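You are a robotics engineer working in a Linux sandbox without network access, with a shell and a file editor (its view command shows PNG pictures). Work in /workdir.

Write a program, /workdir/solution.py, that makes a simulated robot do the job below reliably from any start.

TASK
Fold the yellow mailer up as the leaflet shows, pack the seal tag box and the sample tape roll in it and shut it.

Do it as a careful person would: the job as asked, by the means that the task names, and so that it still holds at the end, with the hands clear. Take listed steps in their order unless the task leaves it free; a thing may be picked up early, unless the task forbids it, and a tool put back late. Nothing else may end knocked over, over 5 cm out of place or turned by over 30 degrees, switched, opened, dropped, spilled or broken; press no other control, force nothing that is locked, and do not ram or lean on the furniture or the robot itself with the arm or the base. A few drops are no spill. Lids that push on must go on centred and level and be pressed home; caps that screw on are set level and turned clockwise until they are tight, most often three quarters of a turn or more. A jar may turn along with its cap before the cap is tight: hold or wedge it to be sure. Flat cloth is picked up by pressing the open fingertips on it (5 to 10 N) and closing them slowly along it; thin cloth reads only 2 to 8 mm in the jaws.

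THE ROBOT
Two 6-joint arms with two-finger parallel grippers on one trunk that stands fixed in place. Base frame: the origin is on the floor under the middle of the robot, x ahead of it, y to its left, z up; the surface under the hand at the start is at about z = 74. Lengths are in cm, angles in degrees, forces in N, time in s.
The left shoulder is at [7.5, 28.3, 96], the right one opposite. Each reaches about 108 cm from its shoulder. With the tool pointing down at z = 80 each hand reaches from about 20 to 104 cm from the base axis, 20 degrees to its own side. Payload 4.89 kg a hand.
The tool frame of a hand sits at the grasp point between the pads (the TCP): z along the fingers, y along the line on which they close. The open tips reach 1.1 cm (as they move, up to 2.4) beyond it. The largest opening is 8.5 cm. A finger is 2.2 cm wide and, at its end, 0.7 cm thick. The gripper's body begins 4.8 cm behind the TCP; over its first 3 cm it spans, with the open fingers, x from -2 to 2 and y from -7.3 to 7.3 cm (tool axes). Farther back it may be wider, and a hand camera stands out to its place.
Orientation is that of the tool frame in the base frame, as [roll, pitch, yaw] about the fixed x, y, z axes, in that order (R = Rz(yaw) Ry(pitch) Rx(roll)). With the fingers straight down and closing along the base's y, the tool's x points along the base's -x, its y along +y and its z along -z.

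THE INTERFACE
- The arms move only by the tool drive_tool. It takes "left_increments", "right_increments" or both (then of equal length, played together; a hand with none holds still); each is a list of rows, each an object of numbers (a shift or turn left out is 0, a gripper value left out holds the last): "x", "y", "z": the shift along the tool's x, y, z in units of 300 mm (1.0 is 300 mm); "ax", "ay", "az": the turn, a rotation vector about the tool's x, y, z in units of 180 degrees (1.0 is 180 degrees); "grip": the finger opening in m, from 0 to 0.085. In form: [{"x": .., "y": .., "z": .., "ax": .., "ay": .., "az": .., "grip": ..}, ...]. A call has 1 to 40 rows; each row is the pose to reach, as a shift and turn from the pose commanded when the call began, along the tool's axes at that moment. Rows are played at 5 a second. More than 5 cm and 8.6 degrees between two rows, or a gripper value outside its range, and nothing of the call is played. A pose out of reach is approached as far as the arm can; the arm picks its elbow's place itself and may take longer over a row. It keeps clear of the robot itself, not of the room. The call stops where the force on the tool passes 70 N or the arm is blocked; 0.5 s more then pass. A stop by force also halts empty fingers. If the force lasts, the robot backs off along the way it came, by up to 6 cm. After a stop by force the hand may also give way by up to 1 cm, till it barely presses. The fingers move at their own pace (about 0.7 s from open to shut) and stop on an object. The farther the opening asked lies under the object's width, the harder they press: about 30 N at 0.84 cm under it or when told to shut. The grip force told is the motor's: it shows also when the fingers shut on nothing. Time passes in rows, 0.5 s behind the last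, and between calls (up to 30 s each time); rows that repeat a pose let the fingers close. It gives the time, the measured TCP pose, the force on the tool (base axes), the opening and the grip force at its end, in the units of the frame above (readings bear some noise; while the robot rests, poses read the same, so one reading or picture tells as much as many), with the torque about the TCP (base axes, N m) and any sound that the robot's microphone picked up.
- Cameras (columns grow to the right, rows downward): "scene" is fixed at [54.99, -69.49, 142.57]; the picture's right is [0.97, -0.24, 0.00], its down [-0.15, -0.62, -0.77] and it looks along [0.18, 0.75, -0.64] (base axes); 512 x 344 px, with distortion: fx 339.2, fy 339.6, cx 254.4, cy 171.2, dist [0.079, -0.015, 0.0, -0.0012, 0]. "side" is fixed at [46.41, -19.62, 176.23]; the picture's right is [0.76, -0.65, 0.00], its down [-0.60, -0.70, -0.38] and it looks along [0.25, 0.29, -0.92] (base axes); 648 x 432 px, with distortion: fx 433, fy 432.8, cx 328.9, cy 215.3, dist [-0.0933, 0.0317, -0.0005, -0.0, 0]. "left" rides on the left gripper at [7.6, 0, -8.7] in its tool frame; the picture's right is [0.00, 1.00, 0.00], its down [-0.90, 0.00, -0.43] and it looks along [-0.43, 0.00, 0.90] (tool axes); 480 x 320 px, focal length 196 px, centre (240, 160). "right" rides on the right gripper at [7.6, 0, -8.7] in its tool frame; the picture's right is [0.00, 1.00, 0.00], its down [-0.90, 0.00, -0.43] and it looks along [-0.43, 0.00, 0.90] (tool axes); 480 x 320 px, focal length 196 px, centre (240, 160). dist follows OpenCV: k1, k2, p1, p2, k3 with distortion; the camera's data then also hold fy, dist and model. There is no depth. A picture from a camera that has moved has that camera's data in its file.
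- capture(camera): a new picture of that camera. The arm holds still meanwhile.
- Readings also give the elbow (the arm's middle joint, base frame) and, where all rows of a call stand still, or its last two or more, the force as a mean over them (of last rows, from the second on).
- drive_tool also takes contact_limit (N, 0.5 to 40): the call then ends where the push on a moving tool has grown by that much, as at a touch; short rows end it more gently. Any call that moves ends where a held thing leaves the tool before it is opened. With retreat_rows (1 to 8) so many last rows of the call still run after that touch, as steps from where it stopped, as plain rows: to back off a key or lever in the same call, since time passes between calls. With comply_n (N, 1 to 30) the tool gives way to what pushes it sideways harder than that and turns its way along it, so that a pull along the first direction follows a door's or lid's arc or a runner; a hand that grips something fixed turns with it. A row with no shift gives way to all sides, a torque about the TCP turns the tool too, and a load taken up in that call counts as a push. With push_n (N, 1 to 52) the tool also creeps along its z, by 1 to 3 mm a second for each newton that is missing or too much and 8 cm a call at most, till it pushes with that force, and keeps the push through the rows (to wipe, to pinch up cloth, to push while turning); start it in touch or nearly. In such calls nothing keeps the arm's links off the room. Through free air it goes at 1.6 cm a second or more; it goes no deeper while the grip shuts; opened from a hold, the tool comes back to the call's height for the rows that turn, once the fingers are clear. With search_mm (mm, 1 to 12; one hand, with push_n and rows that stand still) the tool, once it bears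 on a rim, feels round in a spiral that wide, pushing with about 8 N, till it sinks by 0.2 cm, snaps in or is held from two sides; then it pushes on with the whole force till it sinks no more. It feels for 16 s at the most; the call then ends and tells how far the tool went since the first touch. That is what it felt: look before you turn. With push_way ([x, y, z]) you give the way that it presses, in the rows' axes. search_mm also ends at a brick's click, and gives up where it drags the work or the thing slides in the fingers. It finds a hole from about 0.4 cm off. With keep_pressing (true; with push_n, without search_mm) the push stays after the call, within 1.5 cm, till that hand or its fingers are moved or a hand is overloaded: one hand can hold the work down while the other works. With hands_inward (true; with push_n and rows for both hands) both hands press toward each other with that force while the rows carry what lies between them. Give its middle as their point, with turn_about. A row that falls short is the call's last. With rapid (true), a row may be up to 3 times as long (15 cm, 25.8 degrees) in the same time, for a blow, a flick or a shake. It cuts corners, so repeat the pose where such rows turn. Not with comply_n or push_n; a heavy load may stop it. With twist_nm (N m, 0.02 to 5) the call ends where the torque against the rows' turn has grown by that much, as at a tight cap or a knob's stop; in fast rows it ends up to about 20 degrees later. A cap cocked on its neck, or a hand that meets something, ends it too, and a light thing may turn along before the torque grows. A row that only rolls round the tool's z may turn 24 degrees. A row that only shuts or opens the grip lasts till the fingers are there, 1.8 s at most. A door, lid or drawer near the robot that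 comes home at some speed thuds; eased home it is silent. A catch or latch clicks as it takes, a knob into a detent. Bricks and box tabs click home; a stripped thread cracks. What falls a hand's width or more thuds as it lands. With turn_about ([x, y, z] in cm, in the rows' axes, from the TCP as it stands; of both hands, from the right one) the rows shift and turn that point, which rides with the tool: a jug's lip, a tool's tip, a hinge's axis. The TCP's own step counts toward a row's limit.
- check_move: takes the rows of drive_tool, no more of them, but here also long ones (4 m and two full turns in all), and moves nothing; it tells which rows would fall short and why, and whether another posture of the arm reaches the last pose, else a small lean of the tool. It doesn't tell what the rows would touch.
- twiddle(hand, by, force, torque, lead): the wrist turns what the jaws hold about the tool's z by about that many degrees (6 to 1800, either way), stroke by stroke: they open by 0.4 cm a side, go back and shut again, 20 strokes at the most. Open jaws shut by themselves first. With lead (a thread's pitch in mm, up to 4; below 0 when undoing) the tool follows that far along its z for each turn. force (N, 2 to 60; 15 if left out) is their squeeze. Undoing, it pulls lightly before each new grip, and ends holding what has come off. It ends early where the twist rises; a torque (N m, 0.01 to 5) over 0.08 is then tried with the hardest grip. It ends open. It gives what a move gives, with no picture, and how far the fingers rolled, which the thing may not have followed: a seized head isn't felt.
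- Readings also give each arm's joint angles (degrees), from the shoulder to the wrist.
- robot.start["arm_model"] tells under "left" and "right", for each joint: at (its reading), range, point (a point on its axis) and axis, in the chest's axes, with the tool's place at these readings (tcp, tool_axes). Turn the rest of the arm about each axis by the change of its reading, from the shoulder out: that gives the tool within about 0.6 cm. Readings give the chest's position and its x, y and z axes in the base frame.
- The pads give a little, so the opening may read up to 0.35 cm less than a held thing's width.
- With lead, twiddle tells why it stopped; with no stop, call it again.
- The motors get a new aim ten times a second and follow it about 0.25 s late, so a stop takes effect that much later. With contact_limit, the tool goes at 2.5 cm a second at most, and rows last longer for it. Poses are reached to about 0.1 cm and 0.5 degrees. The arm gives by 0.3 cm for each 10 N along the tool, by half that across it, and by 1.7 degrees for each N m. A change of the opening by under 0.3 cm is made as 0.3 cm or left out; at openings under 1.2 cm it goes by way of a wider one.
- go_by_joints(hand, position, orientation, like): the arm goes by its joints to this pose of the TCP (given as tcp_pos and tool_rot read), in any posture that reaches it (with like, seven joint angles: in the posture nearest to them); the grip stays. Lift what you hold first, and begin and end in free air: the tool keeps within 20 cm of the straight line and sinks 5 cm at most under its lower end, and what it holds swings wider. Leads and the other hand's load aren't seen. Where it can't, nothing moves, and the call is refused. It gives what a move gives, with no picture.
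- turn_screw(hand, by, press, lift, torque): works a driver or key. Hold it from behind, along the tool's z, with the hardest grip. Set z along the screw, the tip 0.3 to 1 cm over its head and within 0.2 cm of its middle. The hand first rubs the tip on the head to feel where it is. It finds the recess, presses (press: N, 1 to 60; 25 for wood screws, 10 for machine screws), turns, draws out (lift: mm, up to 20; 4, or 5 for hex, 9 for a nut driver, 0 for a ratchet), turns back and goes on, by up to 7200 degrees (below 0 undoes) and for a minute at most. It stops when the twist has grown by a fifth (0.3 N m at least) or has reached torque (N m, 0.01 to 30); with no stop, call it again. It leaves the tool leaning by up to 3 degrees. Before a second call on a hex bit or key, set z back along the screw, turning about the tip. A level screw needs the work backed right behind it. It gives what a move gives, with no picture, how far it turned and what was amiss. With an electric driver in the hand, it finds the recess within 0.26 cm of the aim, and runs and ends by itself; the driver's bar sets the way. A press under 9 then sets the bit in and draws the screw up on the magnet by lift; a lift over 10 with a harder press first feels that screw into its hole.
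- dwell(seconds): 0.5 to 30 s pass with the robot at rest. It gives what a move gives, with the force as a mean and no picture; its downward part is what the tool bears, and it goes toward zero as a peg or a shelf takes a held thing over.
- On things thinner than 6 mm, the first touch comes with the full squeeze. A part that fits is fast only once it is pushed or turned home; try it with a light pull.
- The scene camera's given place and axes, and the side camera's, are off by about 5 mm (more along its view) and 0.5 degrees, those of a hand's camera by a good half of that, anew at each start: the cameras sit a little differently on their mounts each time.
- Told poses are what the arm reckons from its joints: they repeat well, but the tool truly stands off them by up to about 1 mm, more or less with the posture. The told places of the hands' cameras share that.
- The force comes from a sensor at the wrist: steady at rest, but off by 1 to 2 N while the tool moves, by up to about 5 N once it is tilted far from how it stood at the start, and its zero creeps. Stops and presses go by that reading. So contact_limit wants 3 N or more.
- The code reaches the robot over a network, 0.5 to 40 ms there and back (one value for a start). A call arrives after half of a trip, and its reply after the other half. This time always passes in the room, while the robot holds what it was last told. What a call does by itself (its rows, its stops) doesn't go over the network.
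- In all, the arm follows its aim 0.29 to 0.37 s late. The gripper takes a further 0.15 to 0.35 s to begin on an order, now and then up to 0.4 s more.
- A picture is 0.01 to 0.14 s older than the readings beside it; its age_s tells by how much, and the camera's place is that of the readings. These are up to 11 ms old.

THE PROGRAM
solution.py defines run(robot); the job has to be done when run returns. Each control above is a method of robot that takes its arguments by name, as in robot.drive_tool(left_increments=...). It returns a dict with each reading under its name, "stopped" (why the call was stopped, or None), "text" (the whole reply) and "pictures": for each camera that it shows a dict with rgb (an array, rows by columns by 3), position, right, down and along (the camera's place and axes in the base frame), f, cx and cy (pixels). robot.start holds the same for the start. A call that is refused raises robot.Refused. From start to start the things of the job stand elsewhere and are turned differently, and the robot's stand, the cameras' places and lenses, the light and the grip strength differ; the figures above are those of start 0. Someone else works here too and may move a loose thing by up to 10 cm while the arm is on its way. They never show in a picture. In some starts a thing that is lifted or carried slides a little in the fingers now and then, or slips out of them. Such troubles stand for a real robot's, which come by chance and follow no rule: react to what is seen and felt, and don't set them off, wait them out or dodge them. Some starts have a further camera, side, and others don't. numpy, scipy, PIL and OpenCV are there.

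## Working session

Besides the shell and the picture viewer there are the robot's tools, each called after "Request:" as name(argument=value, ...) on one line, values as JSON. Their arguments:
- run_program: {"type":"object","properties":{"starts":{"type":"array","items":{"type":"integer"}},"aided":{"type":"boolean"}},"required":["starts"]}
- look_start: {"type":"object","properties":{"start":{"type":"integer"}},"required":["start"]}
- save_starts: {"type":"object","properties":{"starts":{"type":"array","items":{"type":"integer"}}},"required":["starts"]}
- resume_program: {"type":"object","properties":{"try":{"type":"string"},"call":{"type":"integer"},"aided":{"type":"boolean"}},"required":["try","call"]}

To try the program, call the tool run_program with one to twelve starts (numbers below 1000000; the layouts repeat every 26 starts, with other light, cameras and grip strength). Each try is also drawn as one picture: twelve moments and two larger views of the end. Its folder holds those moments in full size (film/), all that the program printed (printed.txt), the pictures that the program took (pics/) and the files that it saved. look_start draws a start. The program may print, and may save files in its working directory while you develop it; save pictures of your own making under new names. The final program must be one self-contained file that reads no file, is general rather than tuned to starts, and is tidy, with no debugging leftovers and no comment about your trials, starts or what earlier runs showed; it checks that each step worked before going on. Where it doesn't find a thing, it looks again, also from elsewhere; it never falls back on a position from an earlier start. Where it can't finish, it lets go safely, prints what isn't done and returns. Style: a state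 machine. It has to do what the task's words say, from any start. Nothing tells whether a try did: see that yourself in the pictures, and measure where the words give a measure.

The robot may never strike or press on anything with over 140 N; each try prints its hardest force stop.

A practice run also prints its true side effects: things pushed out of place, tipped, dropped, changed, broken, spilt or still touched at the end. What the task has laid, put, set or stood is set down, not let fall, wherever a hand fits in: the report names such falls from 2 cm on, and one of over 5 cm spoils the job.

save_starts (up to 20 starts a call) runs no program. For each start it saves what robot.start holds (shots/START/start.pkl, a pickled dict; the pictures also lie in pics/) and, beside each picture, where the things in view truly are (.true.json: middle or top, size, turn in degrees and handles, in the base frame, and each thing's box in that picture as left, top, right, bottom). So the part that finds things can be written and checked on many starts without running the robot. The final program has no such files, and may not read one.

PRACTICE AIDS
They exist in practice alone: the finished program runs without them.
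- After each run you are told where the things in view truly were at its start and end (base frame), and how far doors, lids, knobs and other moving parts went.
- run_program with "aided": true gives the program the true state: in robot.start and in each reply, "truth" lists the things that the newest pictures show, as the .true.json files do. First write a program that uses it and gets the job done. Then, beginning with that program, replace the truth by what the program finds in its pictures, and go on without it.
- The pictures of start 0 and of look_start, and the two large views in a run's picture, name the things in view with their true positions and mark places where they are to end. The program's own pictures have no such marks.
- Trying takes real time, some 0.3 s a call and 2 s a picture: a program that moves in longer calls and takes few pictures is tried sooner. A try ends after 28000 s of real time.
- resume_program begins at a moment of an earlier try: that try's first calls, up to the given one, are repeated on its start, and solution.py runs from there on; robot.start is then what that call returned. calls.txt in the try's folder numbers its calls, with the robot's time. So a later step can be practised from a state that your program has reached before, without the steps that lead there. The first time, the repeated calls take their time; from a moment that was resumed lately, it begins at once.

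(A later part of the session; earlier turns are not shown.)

Request:
run_program(starts=[46,47,48,49,50,51,26,32,29,45], aided=false)

```text
start 46: the program ran to its end; ended at 654 s after 258 calls; force stops 0; side effects: none; picture: runs/046_start46/film.png
truly, at the start (base frame, cm): yellow mailer middle [72.1, -21.9, 74.1], turned -55.0 degrees; seal tag box middle [73.3, 15.3, 74.8], turned 178.0 degrees; yellow mailer inside top [72.4, -21.7, 74.3], turned -55.0 degrees; sample tape roll middle [69.4, -49.8, 74.9], turned -142.0 degrees; yellow mailer left inner wall middle [61.1, -6.4, 74.1], turned to -0.0 degrees (shut 90.0, open 0.0); yellow mailer left wall top middle [63.0, -9.1, 74.1], turned to -0.0 degrees (shut 90.0, open 0.0); yellow mailer left outer wall middle [64.9, -11.8, 74.1], turned to -0.0 degrees (shut 90.0, open 0.0); yellow mailer front wall middle [65.4, -26.7, 74.1], turned to 0.0 degrees (shut 90.0, open 0.0); yellow mailer left back ear middle [72.2, -8.1, 74.1], turned to 0.0 degrees (shut 90.0, open 0.0); yellow mailer right front ear middle [72.1, -35.8, 74.1], turned to -0.0 degrees (shut 90.0, open 0.0); yellow mailer left front ear middle [59.0, -17.4, 74.1], turned to -0.0 degrees (shut 90.0, open 0.0); yellow mailer left lid wing middle [79.3, -4.0, 74.1], turned to 0.0 degrees (shut 90.0, open 0.0); yellow mailer right outer wall middle [79.3, -32.0, 74.1], turned to -0.0 degrees (shut 90.0, open 0.0); yellow mailer right wall top middle [81.3, -34.8, 74.1], turned to -0.0 degrees (shut 90.0, open 0.0); yellow mailer right inner wall middle [83.2, -37.5, 74.1], turned to -0.0 degrees (shut 90.0, open 0.0); yellow mailer back wall middle [78.8, -17.2, 74.1], turned to -0.0 degrees (shut 90.0, open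 0.0)
truly, at the end (base frame, cm): yellow mailer middle [66.1, 0.0, 74.1], turned -90.0 degrees; seal tag box middle [66.1, 2.0, 75.1], turned -179.0 degrees; yellow mailer inside top [66.5, 0.0, 74.3], turned -90.0 degrees; sample tape roll middle [66.4, -4.8, 75.2], turned -142.0 degrees; yellow mailer left wall top middle [66.0, 9.0, 80.2], turned to 91.4 degrees (shut 90.0, open 0.0); yellow mailer right wall top middle [66.2, -9.0, 80.3], turned to 88.4 degrees (shut 90.0, open 0.0); yellow mailer left back ear middle [68.9, 9.0, 77.0], turned to 89.5 degrees (shut 90.0, open 0.0); yellow mailer left outer wall middle [66.0, 9.3, 77.2], turned to 89.6 degrees (shut 90.0, open 0.0); yellow mailer right back ear middle [69.0, -9.0, 77.0], turned to 89.5 degrees (shut 90.0, open 0.0); yellow mailer left lid wing middle [66.2, 8.2, 77.8], turned to 89.4 degrees (shut 90.0, open 0.0); yellow mailer right outer wall middle [66.2, -9.4, 77.2], turned to 89.5 degrees (shut 90.0, open 0.0); yellow mailer left inner wall middle [66.1, 8.6, 77.3], turned to 87.9 degrees (shut 90.0, open 0.0); yellow mailer right lid wing middle [66.3, -8.2, 77.8], turned to 91.1 degrees (shut 90.0, open 0.0); yellow mailer right inner wall middle [66.2, -8.7, 77.3], turned to 90.9 degrees (shut 90.0, open 0.0); yellow mailer left front ear middle [63.1, 9.0, 77.1], turned to 89.4 degrees (shut 90.0, open 0.0); yellow mailer right front ear middle [63.3, -9.1, 77.1], turned to 89.4 degrees (shut 90.0, open 0.0)
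truly, parts that move: yellow mailer left inner wall turns from 90 (shut) to 0 (open) degrees: -0 at the start, -0 to 109.7 on the way, 87.9 at the end; yellow mailer left wall top turns from 90 (shut) to 0 (open) degrees: -0 at the start, -0.2 to 98.1 on the way, 91.4 at the end; yellow mailer left outer wall turns from 90 (shut) to 0 (open) degrees: -0 at the start, -0 to 90.4 on the way, 89.6 at the end; yellow mailer front wall turns from 90 (shut) to 0 (open) degrees: 0 at the start, 0 to 100.7 on the way, 89.2 at the end; yellow mailer left back ear turns from 90 (shut) to 0 (open) degrees: 0 at the start, -62.3 to 149.9 on the way, 89.5 at the end; yellow mailer right front ear turns from 90 (shut) to 0 (open) degrees: -0 at the start, -0 to 154 on the way, 89.4 at the end; yellow mailer left front ear turns from 90 (shut) to 0 (open) degrees: -0 at the start, -0 to 153.5 on the way, 89.4 at the end; yellow mailer left lid wing turns from 90 (shut) to 0 (open) degrees: 0 at the start, 0 to 162.9 on the way, 89.4 at the end
The mailer is folded, packed and shut.

start 47: the program ran to its end; ended at 645 s after 256 calls; force stops 0; side effects: none; picture: runs/046_start47/film.png
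truly, at the start (base frame, cm): yellow mailer middle [78.4, -7.1, 74.1], turned -41.0 degrees; seal tag box middle [81.9, 35.5, 74.8], turned -163.0 degrees; yellow mailer inside top [78.7, -6.8, 74.3], turned -41.0 degrees; sample tape roll middle [74.1, -26.4, 74.9], turned 6.0 degrees; yellow mailer right front ear middle [81.8, -20.5, 74.1], turned to -0.0 degrees (shut 90.0, open 0.0); yellow mailer front wall middle [73.1, -13.3, 74.1], turned to 0.0 degrees (shut 90.0, open 0.0); yellow mailer left inner wall middle [63.9, 5.3, 74.1], turned to -0.0 degrees (shut 90.0, open 0.0); yellow mailer left lid wing middle [81.1, 12.1, 74.1], turned to 0.0 degrees (shut 90.0, open 0.0); yellow mailer left back ear middle [75.1, 6.4, 74.1], turned to 0.0 degrees (shut 90.0, open 0.0); yellow mailer left wall top middle [66.4, 3.2, 74.1], turned to -0.0 degrees (shut 90.0, open 0.0); yellow mailer right outer wall middle [87.9, -15.1, 74.1], turned to -0.0 degrees (shut 90.0, open 0.0); yellow mailer right wall top middle [90.4, -17.3, 74.1], turned to -0.0 degrees (shut 90.0, open 0.0); yellow mailer right inner wall middle [92.9, -19.5, 74.1], turned to -0.0 degrees (shut 90.0, open 0.0); yellow mailer left front ear middle [64.7, -5.9, 74.1], turned to -0.0 degrees (shut 90.0, open 0.0); yellow mailer left outer wall middle [69.0, 1.0, 74.1], turned to -0.0 degrees (shut 90.0, open 0.0)
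truly, at the end (base frame, cm): yellow mailer middle [66.6, -0.1, 74.1], turned -90.0 degrees; seal tag box middle [66.8, 1.9, 75.1], turned -179.0 degrees; yellow mailer inside top [67.0, -0.1, 74.3], turned -90.0 degrees; sample tape roll middle [67.5, -4.8, 75.2], turned 11.0 degrees; yellow mailer left wall top middle [66.6, 9.0, 80.3], turned to 88.2 degrees (shut 90.0, open 0.0); yellow mailer right wall top middle [66.6, -9.1, 80.3], turned to 89.3 degrees (shut 90.0, open 0.0); yellow mailer left outer wall middle [66.6, 9.3, 77.2], turned to 89.5 degrees (shut 90.0, open 0.0); yellow mailer left back ear middle [69.4, 8.9, 77.0], turned to 89.5 degrees (shut 90.0, open 0.0); yellow mailer right back ear middle [69.4, -9.1, 77.0], turned to 89.5 degrees (shut 90.0, open 0.0); yellow mailer right outer wall middle [66.6, -9.4, 77.2], turned to 89.5 degrees (shut 90.0, open 0.0); yellow mailer left lid wing middle [66.7, 8.2, 77.9], turned to 89.0 degrees (shut 90.0, open 0.0); yellow mailer right lid wing middle [66.6, -8.3, 77.9], turned to 89.0 degrees (shut 90.0, open 0.0); yellow mailer left inner wall middle [66.6, 8.6, 77.3], turned to 91.1 degrees (shut 90.0, open 0.0); yellow mailer right inner wall middle [66.6, -8.7, 77.3], turned to 90.0 degrees (shut 90.0, open 0.0); yellow mailer left front ear middle [63.7, 8.9, 77.1], turned to 89.4 degrees (shut 90.0, open 0.0); yellow mailer right front ear middle [63.7, -9.1, 77.1], turned to 89.4 degrees (shut 90.0, open 0.0)
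truly, parts that move: yellow mailer right front ear turns from 90 (shut) to 0 (open) degrees: -0 at the start, -0 to 154.9 on the way, 89.4 at the end; yellow mailer front wall turns from 90 (shut) to 0 (open) degrees: 0 at the start, 0 to 100.1 on the way, 89.1 at the end; yellow mailer left inner wall turns from 90 (shut) to 0 (open) degrees: -0 at the start, -0 to 109.4 on the way, 91.1 at the end; yellow mailer left lid wing turns from 90 (shut) to 0 (open) degrees: 0 at the start, 0 to 161.3 on the way, 89 at the end; yellow mailer left back ear turns from 90 (shut) to 0 (open) degrees: 0 at the start, -55.5 to 148.3 on the way, 89.5 at the end; yellow mailer left wall top turns from 90 (shut) to 0 (open) degrees: -0 at the start, -0.2 to 98.1 on the way, 88.2 at the end; yellow mailer right outer wall turns from 90 (shut) to 0 (open) degrees: -0 at the start, -0 to 90.4 on the way, 89.5 at the end; yellow mailer right wall top turns from 90 (shut) to 0 (open) degrees: -0 at the start, -0 to 97.2 on the way, 89.3 at the end
The mailer is folded, packed and shut.

start 48: the program ran to its end; ended at 638 s after 257 calls; force stops 0; side effects: none; picture: runs/046_start48/film.png
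truly, at the start (base frame, cm): yellow mailer middle [69.5, -23.5, 74.1], turned -23.0 degrees; seal tag box middle [61.6, 10.1, 74.8], turned -50.0 degrees; yellow mailer inside top [69.7, -23.1, 74.3], turned -23.0 degrees; sample tape roll middle [66.5, -45.5, 74.9], turned -140.0 degrees; yellow mailer left front ear middle [56.0, -26.4, 74.1], turned to -0.0 degrees (shut 90.0, open 0.0); yellow mailer left lid wing middle [66.4, -4.4, 74.1], turned to 0.0 degrees (shut 90.0, open 0.0); yellow mailer front wall middle [66.3, -31.0, 74.1], turned to 0.0 degrees (shut 90.0, open 0.0); yellow mailer left wall top middle [55.0, -17.2, 74.1], turned to -0.0 degrees (shut 90.0, open 0.0); yellow mailer left outer wall middle [58.1, -18.6, 74.1], turned to -0.0 degrees (shut 90.0, open 0.0); yellow mailer left back ear middle [62.4, -11.6, 74.1], turned to 0.0 degrees (shut 90.0, open 0.0); yellow mailer left inner wall middle [52.0, -15.9, 74.1], turned to -0.0 degrees (shut 90.0, open 0.0); yellow mailer tuck flap middle [79.0, -1.5, 74.1], turned to -0.0 degrees (shut 90.0, open 0.0); yellow mailer lid middle [76.0, -8.5, 74.1], turned to -0.0 degrees (shut 90.0, open 0.0); yellow mailer right front ear middle [76.7, -35.3, 74.1], turned to -0.0 degrees (shut 90.0, open 0.0); yellow mailer back wall middle [72.8, -15.9, 74.1], turned to -0.0 degrees (shut 90.0, open 0.0); yellow mailer right outer wall middle [80.9, -28.4, 74.1], turned to -0.0 degrees (shut 90.0, open 0.0)
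truly, at the end (base frame, cm): yellow mailer middle [61.7, -0.2, 74.1], turned -88.0 degrees; seal tag box middle [61.9, 1.9, 75.1], turned 2.0 degrees; yellow mailer inside top [62.1, -0.2, 74.3], turned -88.0 degrees; sample tape roll middle [62.4, -5.0, 75.2], turned -140.0 degrees; yellow mailer left wall top middle [61.4, 8.8, 80.2], turned to 91.0 degrees (shut 90.0, open 0.0); yellow mailer right wall top middle [62.1, -9.2, 80.3], turned to 90.4 degrees (shut 90.0, open 0.0); yellow mailer left outer wall middle [61.4, 9.1, 77.2], turned to 89.5 degrees (shut 90.0, open 0.0); yellow mailer left back ear middle [64.2, 8.9, 77.0], turned to 89.5 degrees (shut 90.0, open 0.0); yellow mailer right outer wall middle [62.1, -9.6, 77.2], turned to 89.5 degrees (shut 90.0, open 0.0); yellow mailer right back ear middle [64.9, -9.1, 77.0], turned to 89.5 degrees (shut 90.0, open 0.0); yellow mailer left lid wing middle [61.6, 8.0, 77.8], turned to 89.1 degrees (shut 90.0, open 0.0); yellow mailer right lid wing middle [62.2, -8.4, 77.8], turned to 89.0 degrees (shut 90.0, open 0.0); yellow mailer left inner wall middle [61.4, 8.4, 77.3], turned to 88.3 degrees (shut 90.0, open 0.0); yellow mailer right inner wall middle [62.1, -8.9, 77.3], turned to 88.9 degrees (shut 90.0, open 0.0); yellow mailer left front ear middle [58.5, 8.7, 77.1], turned to 89.4 degrees (shut 90.0, open 0.0); yellow mailer right front ear middle [59.1, -9.3, 77.1], turned to 89.4 degrees (shut 90.0, open 0.0)
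truly, parts that move: yellow mailer left front ear turns from 90 (shut) to 0 (open) degrees: -0 at the start, -0 to 155.4 on the way, 89.4 at the end; yellow mailer left lid wing turns from 90 (shut) to 0 (open) degrees: 0 at the start, -0.2 to 162.7 on the way, 89.1 at the end; yellow mailer front wall turns from 90 (shut) to 0 (open) degrees: 0 at the start, 0 to 99.3 on the way, 89.2 at the end; yellow mailer left wall top turns from 90 (shut) to 0 (open) degrees: -0 at the start, -0.3 to 98.1 on the way, 91 at the end; yellow mailer left outer wall turns from 90 (shut) to 0 (open) degrees: -0 at the start, -0 to 90.4 on the way, 89.5 at the end; yellow mailer left back ear turns from 90 (shut) to 0 (open) degrees: 0 at the start, -55.2 to 146.7 on the way, 89.5 at the end; yellow mailer left inner wall turns from 90 (shut) to 0 (open) degrees: -0 at the start, -0 to 109.5 on the way, 88.3 at the end; yellow mailer tuck flap turns from 90 (shut) to 0 (open) degrees: -0 at the start, -0 to 112.1 on the way, 88.1 at the end
The mailer is folded, packed and shut.

start 49: the program ran to its end; ended at 692 s after 278 calls; force stops 0; side effects: none; picture: runs/046_start49/film.png
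truly, at the start (base frame, cm): yellow mailer middle [76.6, -15.7, 74.1], turned -40.0 degrees; seal tag box middle [78.0, 20.3, 74.8], turned 121.0 degrees; yellow mailer inside top [76.9, -15.4, 74.3], turned -40.0 degrees; sample tape roll middle [73.4, -45.1, 74.9], turned -119.0 degrees; yellow mailer front wall middle [71.4, -22.0, 74.1], turned to 0.0 degrees (shut 90.0, open 0.0); yellow mailer left inner wall middle [62.0, -3.5, 74.1], turned to -0.0 degrees (shut 90.0, open 0.0); yellow mailer right front ear middle [80.2, -29.1, 74.1], turned to -0.0 degrees (shut 90.0, open 0.0); yellow mailer left front ear middle [62.8, -14.7, 74.1], turned to -0.0 degrees (shut 90.0, open 0.0); yellow mailer left wall top middle [64.5, -5.6, 74.1], turned to -0.0 degrees (shut 90.0, open 0.0); yellow mailer left outer wall middle [67.1, -7.8, 74.1], turned to -0.0 degrees (shut 90.0, open 0.0); yellow mailer left back ear middle [73.1, -2.3, 74.1], turned to 0.0 degrees (shut 90.0, open 0.0); yellow mailer left lid wing middle [79.0, 3.5, 74.1], turned to 0.0 degrees (shut 90.0, open 0.0); yellow mailer right outer wall middle [86.2, -23.6, 74.1], turned to -0.0 degrees (shut 90.0, open 0.0); yellow mailer right wall top middle [88.8, -25.8, 74.1], turned to -0.0 degrees (shut 90.0, open 0.0); yellow mailer right inner wall middle [91.3, -27.9, 74.1], turned to -0.0 degrees (shut 90.0, open 0.0)
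truly, at the end (base frame, cm): yellow mailer middle [66.5, -0.1, 74.1], turned -89.0 degrees; seal tag box middle [66.9, 1.9, 75.1], turned -180.0 degrees; yellow mailer inside top [66.9, -0.1, 74.3], turned -89.0 degrees; sample tape roll middle [66.9, -4.9, 75.2], turned -119.0 degrees; yellow mailer left wall top middle [66.4, 9.0, 80.3], turned to 87.2 degrees (shut 90.0, open 0.0); yellow mailer right wall top middle [66.6, -9.1, 80.3], turned to 88.0 degrees (shut 90.0, open 0.0); yellow mailer left back ear middle [69.2, 9.0, 77.0], turned to 89.5 degrees (shut 90.0, open 0.0); yellow mailer left outer wall middle [66.4, 9.3, 77.2], turned to 89.5 degrees (shut 90.0, open 0.0); yellow mailer right back ear middle [69.4, -9.0, 77.0], turned to 89.5 degrees (shut 90.0, open 0.0); yellow mailer right outer wall middle [66.6, -9.4, 77.2], turned to 89.5 degrees (shut 90.0, open 0.0); yellow mailer left lid wing middle [66.5, 8.1, 78.0], turned to 90.7 degrees (shut 90.0, open 0.0); yellow mailer right lid wing middle [66.6, -8.3, 78.0], turned to 89.5 degrees (shut 90.0, open 0.0); yellow mailer left inner wall middle [66.4, 8.6, 77.3], turned to 92.2 degrees (shut 90.0, open 0.0); yellow mailer right inner wall middle [66.6, -8.7, 77.3], turned to 91.3 degrees (shut 90.0, open 0.0); yellow mailer left front ear middle [63.5, 8.9, 77.1], turned to 89.4 degrees (shut 90.0, open 0.0); yellow mailer right front ear middle [63.7, -9.1, 77.1], turned to 89.4 degrees (shut 90.0, open 0.0)
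truly, parts that move: yellow mailer front wall turns from 90 (shut) to 0 (open) degrees: 0 at the start, 0 to 101.8 on the way, 89.1 at the end; yellow mailer left inner wall turns from 90 (shut) to 0 (open) degrees: -0 at the start, -0 to 109.7 on the way, 92.2 at the end; yellow mailer right front ear turns from 90 (shut) to 0 (open) degrees: -0 at the start, -0 to 150.8 on the way, 89.4 at the end; yellow mailer left front ear turns from 90 (shut) to 0 (open) degrees: -0 at the start, -0 to 157.7 on the way, 89.4 at the end; yellow mailer left wall top turns from 90 (shut) to 0 (open) degrees: -0 at the start, -0.2 to 98.4 on the way, 87.2 at the end; yellow mailer left outer wall turns from 90 (shut) to 0 (open) degrees: -0 at the start, -0 to 90.4 on the way, 89.5 at the end; yellow mailer left back ear turns from 90 (shut) to 0 (open) degrees: 0 at the start, -56.7 to 147 on the way, 89.5 at the end; yellow mailer left lid wing turns from 90 (shut) to 0 (open) degrees: 0 at the start, 0 to 165.2 on the way, 90.7 at the end
The mailer is folded, packed and shut.

start 50: the program ran to its end; ended at 621 s after 251 calls; force stops 0; side effects: none; picture: runs/046_start50/film.png
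truly, at the start (base frame, cm): yellow mailer middle [78.5, 7.3, 74.1], turned -161.0 degrees; seal tag box middle [82.0, 35.8, 74.8], turned 46.0 degrees; yellow mailer inside top [78.6, 6.9, 74.3], turned -161.0 degrees; sample tape roll middle [79.3, -34.6, 74.9], turned -94.0 degrees; yellow mailer right inner wall middle [60.5, 0.9, 74.1], turned to -0.0 degrees (shut 90.0, open 0.0); yellow mailer right lid wing middle [74.0, -11.5, 74.1], turned to 0.0 degrees (shut 90.0, open 0.0); yellow mailer right back ear middle [70.6, -4.1, 74.1], turned to 0.0 degrees (shut 90.0, open 0.0); yellow mailer right wall top middle [63.6, 2.0, 74.1], turned to -0.0 degrees (shut 90.0, open 0.0); yellow mailer right outer wall middle [66.8, 3.1, 74.1], turned to -0.0 degrees (shut 90.0, open 0.0)
truly, at the end (base frame, cm): yellow mailer middle [66.8, 0.2, 74.1], turned -90.0 degrees; seal tag box middle [67.2, 2.3, 75.1], turned 0.0 degrees; yellow mailer inside top [67.2, 0.2, 74.3], turned -90.0 degrees; sample tape roll middle [67.1, -4.6, 75.2], turned -97.0 degrees; yellow mailer right wall top middle [66.8, -8.8, 80.3], turned to 90.3 degrees (shut 90.0, open 0.0); yellow mailer left wall top middle [66.8, 9.2, 80.2], turned to 91.0 degrees (shut 90.0, open 0.0); yellow mailer right outer wall middle [66.8, -9.1, 77.2], turned to 89.5 degrees (shut 90.0, open 0.0); yellow mailer right back ear middle [69.6, -8.8, 77.0], turned to 89.5 degrees (shut 90.0, open 0.0); yellow mailer left outer wall middle [66.8, 9.6, 77.2], turned to 89.5 degrees (shut 90.0, open 0.0); yellow mailer left back ear middle [69.7, 9.2, 77.0], turned to 89.5 degrees (shut 90.0, open 0.0); yellow mailer right lid wing middle [66.8, -7.9, 77.9], turned to 91.2 degrees (shut 90.0, open 0.0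); yellow mailer right inner wall middle [66.8, -8.4, 77.3], turned to 89.0 degrees (shut 90.0, open 0.0); yellow mailer left lid wing middle [66.9, 8.5, 77.9], turned to 89.0 degrees (shut 90.0, open 0.0); yellow mailer left inner wall middle [66.8, 8.9, 77.3], turned to 88.3 degrees (shut 90.0, open 0.0); yellow mailer right front ear middle [63.8, -8.8, 77.1], turned to 89.4 degrees (shut 90.0, open 0.0); yellow mailer left front ear middle [63.9, 9.2, 77.1], turned to 89.4 degrees (shut 90.0, open 0.0)
truly, parts that move: yellow mailer right inner wall turns from 90 (shut) to 0 (open) degrees: -0 at the start, -0 to 110.4 on the way, 89 at the end; yellow mailer right lid wing turns from 90 (shut) to 0 (open) degrees: 0 at the start, 0 to 163.5 on the way, 91.2 at the end; yellow mailer right back ear turns from 90 (shut) to 0 (open) degrees: 0 at the start, -56.5 to 151.3 on the way, 89.5 at the end; yellow mailer right wall top turns from 90 (shut) to 0 (open) degrees: -0 at the start, -0 to 97.7 on the way, 90.3 at the end; yellow mailer right outer wall turns from 90 (shut) to 0 (open) degrees: -0 at the start, -0 to 90.4 on the way, 89.5 at the end; yellow mailer right front ear turns from 90 (shut) to 0 (open) degrees: -0 at the start, -0 to 152 on the way, 89.4 at the end; yellow mailer front wall turns from 90 (shut) to 0 (open) degrees: 0 at the start, 0 to 100.2 on the way, 89.2 at the end; yellow mailer lid turns from 90 (shut) to 0 (open) degrees: -0 at the start, -10.4 to 90.6 on the way, 90.6 at the end
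The mailer is folded, packed and shut.

start 51: the program ran to its end; ended at 666 s after 266 calls; force stops 0; side effects: none; picture: runs/046_start51/film.png
truly, at the start (base frame, cm): yellow mailer middle [65.3, 2.2, 74.1], turned -107.0 degrees; seal tag box middle [65.7, 29.8, 74.8], turned 55.0 degrees; yellow mailer inside top [65.7, 2.1, 74.3], turned -107.0 degrees; sample tape roll middle [78.1, -29.2, 74.9], turned -141.0 degrees; yellow mailer left front ear middle [60.9, 15.3, 74.1], turned to -0.0 degrees (shut 90.0, open 0.0); yellow mailer right inner wall middle [59.7, -16.0, 74.1], turned to -0.0 degrees (shut 90.0, open 0.0); yellow mailer front wall middle [57.5, 4.6, 74.1], turned to 0.0 degrees (shut 90.0, open 0.0); yellow mailer right wall top middle [60.7, -12.9, 74.1], turned to -0.0 degrees (shut 90.0, open 0.0); yellow mailer left wall top middle [70.0, 17.3, 74.1], turned to -0.0 degrees (shut 90.0, open 0.0); yellow mailer left outer wall middle [69.0, 14.1, 74.1], turned to -0.0 degrees (shut 90.0, open 0.0); yellow mailer left inner wall middle [70.9, 20.4, 74.1], turned to -0.0 degrees (shut 90.0, open 0.0); yellow mailer right outer wall middle [61.7, -9.6, 74.1], turned to -0.0 degrees (shut 90.0, open 0.0); yellow mailer right back ear middle [69.7, -10.9, 74.1], turned to 0.0 degrees (shut 90.0, open 0.0); yellow mailer right front ear middle [54.3, -6.2, 74.1], turned to -0.0 degrees (shut 90.0, open 0.0); yellow mailer right lid wing middle [77.8, -12.5, 74.1], turned to 0.0 degrees (shut 90.0, open 0.0); yellow mailer left back ear middle [76.3, 10.6, 74.1], turned to 0.0 degrees (shut 90.0, open 0.0)
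truly, at the end (base frame, cm): yellow mailer middle [61.5, -0.1, 74.1], turned -90.0 degrees; seal tag box middle [61.7, 1.9, 75.1], turned 0.0 degrees; yellow mailer inside top [61.9, -0.1, 74.3], turned -90.0 degrees; sample tape roll middle [61.7, -5.0, 75.2], turned -142.0 degrees; yellow mailer right wall top middle [61.6, -9.1, 80.3], turned to 86.1 degrees (shut 90.0, open 0.0); yellow mailer left wall top middle [61.5, 8.9, 80.3], turned to 86.8 degrees (shut 90.0, open 0.0); yellow mailer right outer wall middle [61.6, -9.5, 77.2], turned to 89.6 degrees (shut 90.0, open 0.0); yellow mailer right back ear middle [64.4, -9.1, 77.0], turned to 89.5 degrees (shut 90.0, open 0.0); yellow mailer left outer wall middle [61.5, 9.2, 77.2], turned to 89.6 degrees (shut 90.0, open 0.0); yellow mailer left back ear middle [64.3, 8.9, 77.0], turned to 89.5 degrees (shut 90.0, open 0.0); yellow mailer right lid wing middle [61.7, -8.3, 77.8], turned to 89.1 degrees (shut 90.0, open 0.0); yellow mailer left lid wing middle [61.6, 8.1, 77.8], turned to 90.2 degrees (shut 90.0, open 0.0); yellow mailer right inner wall middle [61.6, -8.7, 77.3], turned to 93.2 degrees (shut 90.0, open 0.0); yellow mailer left inner wall middle [61.5, 8.5, 77.3], turned to 92.5 degrees (shut 90.0, open 0.0); yellow mailer right front ear middle [58.6, -9.1, 77.1], turned to 89.4 degrees (shut 90.0, open 0.0); yellow mailer left front ear middle [58.5, 8.9, 77.1], turned to 89.4 degrees (shut 90.0, open 0.0)
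truly, parts that move: yellow mailer left front ear turns from 90 (shut) to 0 (open) degrees: -0 at the start, -0 to 154.2 on the way, 89.4 at the end; yellow mailer right inner wall turns from 90 (shut) to 0 (open) degrees: -0 at the start, -0 to 109.4 on the way, 93.2 at the end; yellow mailer front wall turns from 90 (shut) to 0 (open) degrees: 0 at the start, 0 to 100 on the way, 89.2 at the end; yellow mailer right wall top turns from 90 (shut) to 0 (open) degrees: -0 at the start, -0 to 97.6 on the way, 86.1 at the end; yellow mailer left wall top turns from 90 (shut) to 0 (open) degrees: -0 at the start, -0.2 to 98.1 on the way, 86.8 at the end; yellow mailer left outer wall turns from 90 (shut) to 0 (open) degrees: -0 at the start, -0 to 90.4 on the way, 89.6 at the end; yellow mailer left inner wall turns from 90 (shut) to 0 (open) degrees: -0 at the start, -0 to 110 on the way, 92.5 at the end; yellow mailer right outer wall turns from 90 (shut) to 0 (open) degrees: -0 at the start, -0 to 90.4 on the way, 89.6 at the end
The mailer is folded, packed and shut.

start 26: the program ran to its end; ended at 605 s after 244 calls; force stops 0; side effects: none; picture: runs/046_start26/film.png
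truly, at the start (base frame, cm): yellow mailer middle [67.0, 7.3, 74.1], turned -107.0 degrees; seal tag box middle [75.3, 41.8, 74.8], turned -149.0 degrees; yellow mailer inside top [67.4, 7.2, 74.3], turned -107.0 degrees; sample tape roll middle [71.8, -32.8, 74.9], turned -80.0 degrees; yellow mailer right inner wall middle [61.6, -11.0, 74.1], turned to -0.0 degrees (shut 90.0, open 0.0); yellow mailer right wall top middle [62.5, -7.8, 74.1], turned to -0.0 degrees (shut 90.0, open 0.0); yellow mailer right outer wall middle [63.5, -4.6, 74.1], turned to -0.0 degrees (shut 90.0, open 0.0); yellow mailer right back ear middle [71.6, -5.7, 74.1], turned to 0.0 degrees (shut 90.0, open 0.0); yellow mailer right front ear middle [56.1, -1.2, 74.1], turned to -0.0 degrees (shut 90.0, open 0.0); yellow mailer right lid wing middle [79.7, -7.3, 74.1], turned to 0.0 degrees (shut 90.0, open 0.0); yellow mailer left inner wall middle [72.5, 25.6, 74.1], turned to -0.0 degrees (shut 90.0, open 0.0); yellow mailer left wall top middle [71.5, 22.5, 74.1], turned to -0.0 degrees (shut 90.0, open 0.0); yellow mailer left front ear middle [62.5, 20.4, 74.1], turned to -0.0 degrees (shut 90.0, open 0.0); yellow mailer left outer wall middle [70.6, 19.2, 74.1], turned to -0.0 degrees (shut 90.0, open 0.0); yellow mailer back wall middle [74.9, 5.0, 74.1], turned to -0.0 degrees (shut 90.0, open 0.0); yellow mailer lid middle [82.6, 2.7, 74.1], turned to -0.0 degrees (shut 90.0, open 0.0)
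truly, at the end (base frame, cm): yellow mailer middle [61.5, -0.1, 74.1], turned -91.0 degrees; seal tag box middle [61.9, 2.0, 75.1], turned 178.0 degrees; yellow mailer inside top [61.9, -0.1, 74.3], turned -91.0 degrees; sample tape roll middle [61.9, -4.9, 75.2], turned -77.0 degrees; yellow mailer left wall top middle [61.7, 9.0, 80.2], turned to 91.3 degrees (shut 90.0, open 0.0); yellow mailer right wall top middle [61.3, -9.1, 80.3], turned to 87.7 degrees (shut 90.0, open 0.0); yellow mailer left back ear middle [64.6, 8.9, 77.0], turned to 89.5 degrees (shut 90.0, open 0.0); yellow mailer left outer wall middle [61.8, 9.3, 77.2], turned to 89.6 degrees (shut 90.0, open 0.0); yellow mailer right back ear middle [64.1, -9.1, 77.0], turned to 89.5 degrees (shut 90.0, open 0.0); yellow mailer right outer wall middle [61.3, -9.4, 77.2], turned to 89.5 degrees (shut 90.0, open 0.0); yellow mailer left lid wing middle [61.8, 8.2, 77.8], turned to 89.0 degrees (shut 90.0, open 0.0); yellow mailer right lid wing middle [61.4, -8.3, 77.8], turned to 89.0 degrees (shut 90.0, open 0.0); yellow mailer left inner wall middle [61.7, 8.6, 77.3], turned to 88.0 degrees (shut 90.0, open 0.0); yellow mailer right inner wall middle [61.3, -8.7, 77.3], turned to 91.7 degrees (shut 90.0, open 0.0); yellow mailer left front ear middle [58.8, 9.0, 77.1], turned to 89.4 degrees (shut 90.0, open 0.0); yellow mailer right front ear middle [58.4, -9.0, 77.1], turned to 89.4 degrees (shut 90.0, open 0.0)
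truly, parts that move: yellow mailer right inner wall turns from 90 (shut) to 0 (open) degrees: -0 at the start, -0 to 110.8 on the way, 91.7 at the end; yellow mailer right wall top turns from 90 (shut) to 0 (open) degrees: -0 at the start, -0 to 98 on the way, 87.7 at the end; yellow mailer right outer wall turns from 90 (shut) to 0 (open) degrees: -0 at the start, -0 to 90.4 on the way, 89.5 at the end; yellow mailer right back ear turns from 90 (shut) to 0 (open) degrees: 0 at the start, -60 to 151.8 on the way, 89.5 at the end; yellow mailer right front ear turns from 90 (shut) to 0 (open) degrees: -0 at the start, -0 to 153.9 on the way, 89.4 at the end; yellow mailer right lid wing turns from 90 (shut) to 0 (open) degrees: 0 at the start, 0 to 160.6 on the way, 89 at the end; yellow mailer left inner wall turns from 90 (shut) to 0 (open) degrees: -0 at the start, -0 to 109.8 on the way, 88 at the end; yellow mailer left wall top turns from 90 (shut) to 0 (open) degrees: -0 at the start, -0.2 to 98.1 on the way, 91.3 at the end
The mailer is folded, packed and shut.

start 32: the program ran to its end; ended at 648 s after 267 calls; force stops 0; side effects: none; picture: runs/046_start32/film.png
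truly, at the start (base frame, cm): yellow mailer middle [74.1, 2.0, 74.1], turned -45.0 degrees; seal tag box middle [69.9, 32.3, 74.8], turned -127.0 degrees; yellow mailer inside top [74.4, 2.3, 74.3], turned -45.0 degrees; sample tape roll middle [70.5, -27.2, 74.9], turned 21.0 degrees; yellow mailer right front ear middle [76.5, -11.7, 74.1], turned to -0.0 degrees (shut 90.0, open 0.0); yellow mailer left inner wall middle [60.5, 15.3, 74.1], turned to -0.0 degrees (shut 90.0, open 0.0); yellow mailer left wall top middle [62.8, 13.0, 74.1], turned to -0.0 degrees (shut 90.0, open 0.0); yellow mailer left back ear middle [71.7, 15.6, 74.1], turned to 0.0 degrees (shut 90.0, open 0.0); yellow mailer left outer wall middle [65.3, 10.7, 74.1], turned to -0.0 degrees (shut 90.0, open 0.0); yellow mailer front wall middle [68.4, -3.9, 74.1], turned to 0.0 degrees (shut 90.0, open 0.0); yellow mailer right wall top middle [85.3, -9.1, 74.1], turned to -0.0 degrees (shut 90.0, open 0.0); yellow mailer right inner wall middle [87.7, -11.4, 74.1], turned to -0.0 degrees (shut 90.0, open 0.0); yellow mailer right outer wall middle [82.9, -6.7, 74.1], turned to -0.0 degrees (shut 90.0, open 0.0); yellow mailer left lid wing middle [78.1, 20.9, 74.1], turned to 0.0 degrees (shut 90.0, open 0.0); yellow mailer left front ear middle [60.4, 4.1, 74.1], turned to -0.0 degrees (shut 90.0, open 0.0); yellow mailer back wall middle [79.9, 7.8, 74.1], turned to -0.0 degrees (shut 90.0, open 0.0)
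truly, at the end (base frame, cm): yellow mailer middle [66.8, 0.2, 74.1], turned -89.0 degrees; seal tag box middle [67.0, 2.4, 75.1], turned -179.0 degrees; yellow mailer inside top [67.2, 0.3, 74.3], turned -89.0 degrees; sample tape roll middle [67.3, -4.4, 75.2], turned 17.0 degrees; yellow mailer right wall top middle [67.0, -8.8, 80.3], turned to 90.0 degrees (shut 90.0, open 0.0); yellow mailer left wall top middle [66.6, 9.3, 80.3], turned to 87.2 degrees (shut 90.0, open 0.0); yellow mailer right outer wall middle [67.0, -9.1, 77.2], turned to 89.5 degrees (shut 90.0, open 0.0); yellow mailer right back ear middle [69.8, -8.7, 77.0], turned to 89.5 degrees (shut 90.0, open 0.0); yellow mailer left outer wall middle [66.6, 9.6, 77.2], turned to 89.5 degrees (shut 90.0, open 0.0); yellow mailer right lid wing middle [67.1, -8.0, 77.8], turned to 89.0 degrees (shut 90.0, open 0.0); yellow mailer left back ear middle [69.5, 9.3, 77.0], turned to 89.5 degrees (shut 90.0, open 0.0); yellow mailer right inner wall middle [67.0, -8.4, 77.3], turned to 89.3 degrees (shut 90.0, open 0.0); yellow mailer left lid wing middle [66.8, 8.4, 77.8], turned to 90.6 degrees (shut 90.0, open 0.0); yellow mailer left inner wall middle [66.6, 8.9, 77.3], turned to 92.1 degrees (shut 90.0, open 0.0); yellow mailer right front ear middle [64.1, -8.8, 77.1], turned to 89.4 degrees (shut 90.0, open 0.0); yellow mailer left front ear middle [63.7, 9.2, 77.1], turned to 89.4 degrees (shut 90.0, open 0.0)
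truly, parts that move: yellow mailer right front ear turns from 90 (shut) to 0 (open) degrees: -0 at the start, -0 to 152 on the way, 89.4 at the end; yellow mailer left inner wall turns from 90 (shut) to 0 (open) degrees: -0 at the start, -0 to 109.9 on the way, 92.1 at the end; yellow mailer left wall top turns from 90 (shut) to 0 (open) degrees: -0 at the start, -0.2 to 98.1 on the way, 87.2 at the end; yellow mailer left back ear turns from 90 (shut) to 0 (open) degrees: 0 at the start, -57 to 147.8 on the way, 89.5 at the end; yellow mailer left outer wall turns from 90 (shut) to 0 (open) degrees: -0 at the start, -0 to 90.4 on the way, 89.5 at the end; yellow mailer front wall turns from 90 (shut) to 0 (open) degrees: 0 at the start, 0 to 99.6 on the way, 89.2 at the end; yellow mailer right wall top turns from 90 (shut) to 0 (open) degrees: -0 at the start, -0 to 97.5 on the way, 90 at the end; yellow mailer right inner wall turns from 90 (shut) to 0 (open) degrees: -0 at the start, -0 to 110.4 on the way, 89.3 at the end
The mailer is folded, packed and shut.

start 29: the program ran to its end; ended at 631 s after 249 calls; force stops 0; side effects: none; picture: runs/046_start29/film.png
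truly, at the start (base frame, cm): yellow mailer middle [73.3, -8.9, 74.1], turned -78.0 degrees; seal tag box middle [73.0, 28.2, 74.8], turned -47.0 degrees; yellow mailer inside top [73.7, -8.9, 74.3], turned -78.0 degrees; sample tape roll middle [68.5, -37.7, 74.9], turned -151.0 degrees; yellow mailer right inner wall middle [77.1, -27.6, 74.1], turned to -0.0 degrees (shut 90.0, open 0.0); yellow mailer right front ear middle [67.6, -21.6, 74.1], turned to -0.0 degrees (shut 90.0, open 0.0); yellow mailer right wall top middle [76.4, -24.4, 74.1], turned to -0.0 degrees (shut 90.0, open 0.0); yellow mailer right outer wall middle [75.8, -21.1, 74.1], turned to -0.0 degrees (shut 90.0, open 0.0); yellow mailer right back ear middle [83.4, -18.3, 74.1], turned to 0.0 degrees (shut 90.0, open 0.0); yellow mailer front wall middle [65.3, -10.6, 74.1], turned to 0.0 degrees (shut 90.0, open 0.0); yellow mailer left inner wall middle [69.4, 9.8, 74.1], turned to -0.0 degrees (shut 90.0, open 0.0); yellow mailer left wall top middle [70.1, 6.5, 74.1], turned to -0.0 degrees (shut 90.0, open 0.0); yellow mailer back wall middle [81.3, -7.3, 74.1], turned to -0.0 degrees (shut 90.0, open 0.0); yellow mailer left outer wall middle [70.8, 3.2, 74.1], turned to -0.0 degrees (shut 90.0, open 0.0); yellow mailer left front ear middle [63.1, 0.5, 74.1], turned to -0.0 degrees (shut 90.0, open 0.0); yellow mailer right lid wing middle [91.3, -15.9, 74.1], turned to 0.0 degrees (shut 90.0, open 0.0)
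truly, at the end (base frame, cm): yellow mailer middle [66.6, 0.3, 74.1], turned -89.0 degrees; seal tag box middle [66.9, 2.3, 75.1], turned 0.0 degrees; yellow mailer inside top [67.0, 0.3, 74.3], turned -89.0 degrees; sample tape roll middle [66.8, -4.6, 75.2], turned -144.0 degrees; yellow mailer right wall top middle [66.7, -8.8, 80.3], turned to 87.9 degrees (shut 90.0, open 0.0); yellow mailer left wall top middle [66.5, 9.3, 80.3], turned to 87.8 degrees (shut 90.0, open 0.0); yellow mailer right back ear middle [69.5, -8.7, 77.0], turned to 89.5 degrees (shut 90.0, open 0.0); yellow mailer right outer wall middle [66.7, -9.1, 77.2], turned to 89.5 degrees (shut 90.0, open 0.0); yellow mailer left back ear middle [69.3, 9.3, 77.0], turned to 89.5 degrees (shut 90.0, open 0.0); yellow mailer left outer wall middle [66.5, 9.6, 77.2], turned to 89.5 degrees (shut 90.0, open 0.0); yellow mailer right lid wing middle [66.8, -8.0, 77.8], turned to 89.0 degrees (shut 90.0, open 0.0); yellow mailer left lid wing middle [66.6, 8.5, 77.8], turned to 89.1 degrees (shut 90.0, open 0.0); yellow mailer right inner wall middle [66.7, -8.4, 77.3], turned to 91.4 degrees (shut 90.0, open 0.0); yellow mailer left inner wall middle [66.5, 8.9, 77.3], turned to 91.6 degrees (shut 90.0, open 0.0); yellow mailer right front ear middle [63.8, -8.8, 77.1], turned to 89.4 degrees (shut 90.0, open 0.0); yellow mailer left front ear middle [63.6, 9.2, 77.1], turned to 89.4 degrees (shut 90.0, open 0.0)
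truly, parts that move: yellow mailer right inner wall turns from 90 (shut) to 0 (open) degrees: -0 at the start, -0 to 110.7 on the way, 91.4 at the end; yellow mailer right front ear turns from 90 (shut) to 0 (open) degrees: -0 at the start, -0 to 154.9 on the way, 89.4 at the end; yellow mailer right wall top turns from 90 (shut) to 0 (open) degrees: -0 at the start, -0 to 97.7 on the way, 87.9 at the end; yellow mailer right outer wall turns from 90 (shut) to 0 (open) degrees: -0 at the start, -0 to 90.4 on the way, 89.5 at the end; yellow mailer right back ear turns from 90 (shut) to 0 (open) degrees: 0 at the start, -62 to 147.9 on the way, 89.5 at the end; yellow mailer front wall turns from 90 (shut) to 0 (open) degrees: 0 at the start, 0 to 100.9 on the way, 89.2 at the end; yellow mailer left inner wall turns from 90 (shut) to 0 (open) degrees: -0 at the start, -0 to 109.6 on the way, 91.6 at the end; yellow mailer left wall top turns from 90 (shut) to 0 (open) degrees: -0 at the start, -0.3 to 98.1 on the way, 87.8 at the end
The mailer is folded, packed and shut.

start 45: the program ran to its end; ended at 648 s after 265 calls; force stops 0; side effects: none; picture: runs/046_start45/film.png
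truly, at the start (base frame, cm): yellow mailer middle [78.0, 8.0, 74.1], turned -103.0 degrees; seal tag box middle [68.1, 27.9, 74.8], turned 145.0 degrees; yellow mailer inside top [78.4, 7.9, 74.3], turned -103.0 degrees; sample tape roll middle [78.1, -21.2, 74.9], turned -95.0 degrees; yellow mailer right front ear middle [67.7, -1.2, 74.1], turned to -0.0 degrees (shut 90.0, open 0.0); yellow mailer right inner wall middle [73.8, -10.6, 74.1], turned to -0.0 degrees (shut 90.0, open 0.0); yellow mailer left front ear middle [72.7, 20.8, 74.1], turned to -0.0 degrees (shut 90.0, open 0.0); yellow mailer right wall top middle [74.6, -7.4, 74.1], turned to -0.0 degrees (shut 90.0, open 0.0); yellow mailer right outer wall middle [75.3, -4.1, 74.1], turned to -0.0 degrees (shut 90.0, open 0.0); yellow mailer front wall middle [70.1, 9.8, 74.1], turned to 0.0 degrees (shut 90.0, open 0.0); yellow mailer left outer wall middle [80.8, 20.1, 74.1], turned to -0.0 degrees (shut 90.0, open 0.0); yellow mailer left wall top middle [81.5, 23.4, 74.1], turned to -0.0 degrees (shut 90.0, open 0.0); yellow mailer left inner wall middle [82.3, 26.6, 74.1], turned to -0.0 degrees (shut 90.0, open 0.0); yellow mailer right back ear middle [83.4, -4.7, 74.1], turned to 0.0 degrees (shut 90.0, open 0.0); yellow mailer left back ear middle [88.4, 17.2, 74.1], turned to 0.0 degrees (shut 90.0, open 0.0)
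truly, at the end (base frame, cm): yellow mailer middle [66.2, 0.1, 74.1], turned -91.0 degrees; seal tag box middle [66.6, 2.1, 75.1], turned 179.0 degrees; yellow mailer inside top [66.6, 0.1, 74.3], turned -91.0 degrees; sample tape roll middle [66.8, -4.7, 75.2], turned -98.0 degrees; yellow mailer right wall top middle [66.0, -8.9, 80.3], turned to 86.8 degrees (shut 90.0, open 0.0); yellow mailer left wall top middle [66.3, 9.1, 80.2], turned to 90.7 degrees (shut 90.0, open 0.0); yellow mailer right back ear middle [68.9, -9.0, 77.0], turned to 89.5 degrees (shut 90.0, open 0.0); yellow mailer left back ear middle [69.2, 9.0, 77.0], turned to 89.5 degrees (shut 90.0, open 0.0); yellow mailer right outer wall middle [66.0, -9.3, 77.2], turned to 89.6 degrees (shut 90.0, open 0.0); yellow mailer left outer wall middle [66.3, 9.4, 77.2], turned to 89.5 degrees (shut 90.0, open 0.0); yellow mailer left lid wing middle [66.4, 8.3, 77.8], turned to 89.0 degrees (shut 90.0, open 0.0); yellow mailer right lid wing middle [66.2, -8.0, 77.8], turned to 91.8 degrees (shut 90.0, open 0.0); yellow mailer right inner wall middle [66.0, -8.6, 77.3], turned to 92.5 degrees (shut 90.0, open 0.0); yellow mailer left inner wall middle [66.3, 8.7, 77.3], turned to 88.6 degrees (shut 90.0, open 0.0); yellow mailer right front ear middle [63.1, -8.9, 77.1], turned to 89.4 degrees (shut 90.0, open 0.0); yellow mailer left front ear middle [63.4, 9.1, 77.1], turned to 89.4 degrees (shut 90.0, open 0.0)
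truly, parts that move: yellow mailer right front ear turns from 90 (shut) to 0 (open) degrees: -0 at the start, -0 to 154 on the way, 89.4 at the end; yellow mailer right inner wall turns from 90 (shut) to 0 (open) degrees: -0 at the start, -0 to 109.6 on the way, 92.5 at the end; yellow mailer left front ear turns from 90 (shut) to 0 (open) degrees: -0 at the start, -0 to 155.5 on the way, 89.4 at the end; yellow mailer right wall top turns from 90 (shut) to 0 (open) degrees: -0 at the start, -0 to 97.9 on the way, 86.8 at the end; yellow mailer right outer wall turns from 90 (shut) to 0 (open) degrees: -0 at the start, -0 to 90.4 on the way, 89.6 at the end; yellow mailer front wall turns from 90 (shut) to 0 (open) degrees: 0 at the start, 0 to 99.5 on the way, 89.2 at the end; yellow mailer left outer wall turns from 90 (shut) to 0 (open) degrees: -0 at the start, -0 to 90.4 on the way, 89.5 at the end; yellow mailer left wall top turns from 90 (shut) to 0 (open) degrees: -0 at the start, -0.2 to 98.1 on the way, 90.7 at the end
The mailer is folded, packed and shut.
```

```bash
cd /workdir; cmp solution.py tmp/final_046.py && echo same; wc solution.py; ls runs | tail -15; for d in runs/046_*; do echo "== $d"; cat $d/printed.txt | head; done
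```

```text
same
 1453  8451 71157 solution.py
044_start16
044_start17
044_start18
044_start19
045_start17
046_start26
046_start29
046_start32
046_start45
046_start46
046_start47
046_start48
046_start49
046_start50
046_start51
== runs/046_start26
The mailer is folded, packed and shut.
== runs/046_start29
The mailer is folded, packed and shut.
== runs/046_start32
The mailer is folded, packed and shut.
== runs/046_start45
The mailer is folded, packed and shut.
== runs/046_start46
The mailer is folded, packed and shut.
== runs/046_start47
The mailer is folded, packed and shut.
== runs/046_start48
The mailer is folded, packed and shut.
== runs/046_start49
The mailer is folded, packed and shut.
== runs/046_start50
The mailer is folded, packed and shut.
== runs/046_start51
The mailer is folded, packed and shut.
```

```bash
cd /workdir; ls runs/046_start49; head -c 1500 runs/046_start49/calls.txt; echo; grep -il "slip\|thud\|left the tool\|leaves" runs/046_*/calls.txt
```

```text
calls.txt
film
film.png
pics
printed.txt
solution.py
1 2.8 s drive_tool
2 2.8 s capture
3 2.8 s capture
4 8.0 s drive_tool
5 8.0 s capture
6 10.0 s drive_tool
7 11.7 s drive_tool
8 14.4 s drive_tool
9 16.5 s drive_tool
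10 18.2 s drive_tool
11 21.3 s drive_tool
12 21.3 s capture
13 21.4 s capture
14 26.3 s drive_tool
15 26.3 s capture
16 28.3 s drive_tool
17 30.0 s drive_tool
18 32.5 s drive_tool
19 35.2 s drive_tool
20 36.5 s drive_tool
21 39.1 s drive_tool
22 40.6 s drive_tool
23 43.5 s drive_tool
24 43.5 s capture
25 43.5 s capture
26 48.5 s drive_tool
27 50.6 s drive_tool
28 59.3 s drive_tool
29 61.1 s drive_tool
30 63.6 s drive_tool
31 63.6 s capture
32 63.6 s capture
33 68.5 s drive_tool
34 70.6 s drive_tool
35 72.7 s drive_tool
36 74.4 s drive_tool
37 77.0 s drive_tool
38 77.0 s capture
39 77.0 s capture
40 80.3 s drive_tool
41 80.3 s capture
42 80.3 s capture
43 84.0 s drive_tool
44 84.0 s capture
45 84.1 s capture
46 89.2 s drive_tool
47 89.2 s capture
48 89.2 s capture
49 95.8 s drive_tool
50 98.2 s drive_tool
51 99.9 s drive_tool
52 105.8 s drive_tool
53 108.8 s drive_tool
54 111.3 s drive_tool
55 115.7 s drive_tool
56 118.0 s drive_tool
57 122.7 s drive_tool
58 124.8 s drive_tool
59 128.9 s drive_tool
60 131.2 s drive_tool
61 133.0 s drive_tool
62 136.1 s drive_tool
63 136.1 s capture
64 139.7 s drive_tool
65 141.8 s drive_tool
66 146.3 s drive_tool
67 150.0 s drive_tool
68 152.2 s drive_tool
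69 154.3 s drive_tool
70 154.4 s capture
71 159.4 s drive_tool
72 162.4 s drive_tool
73 165.0 s drive_tool
74 168.9 s drive_to
```

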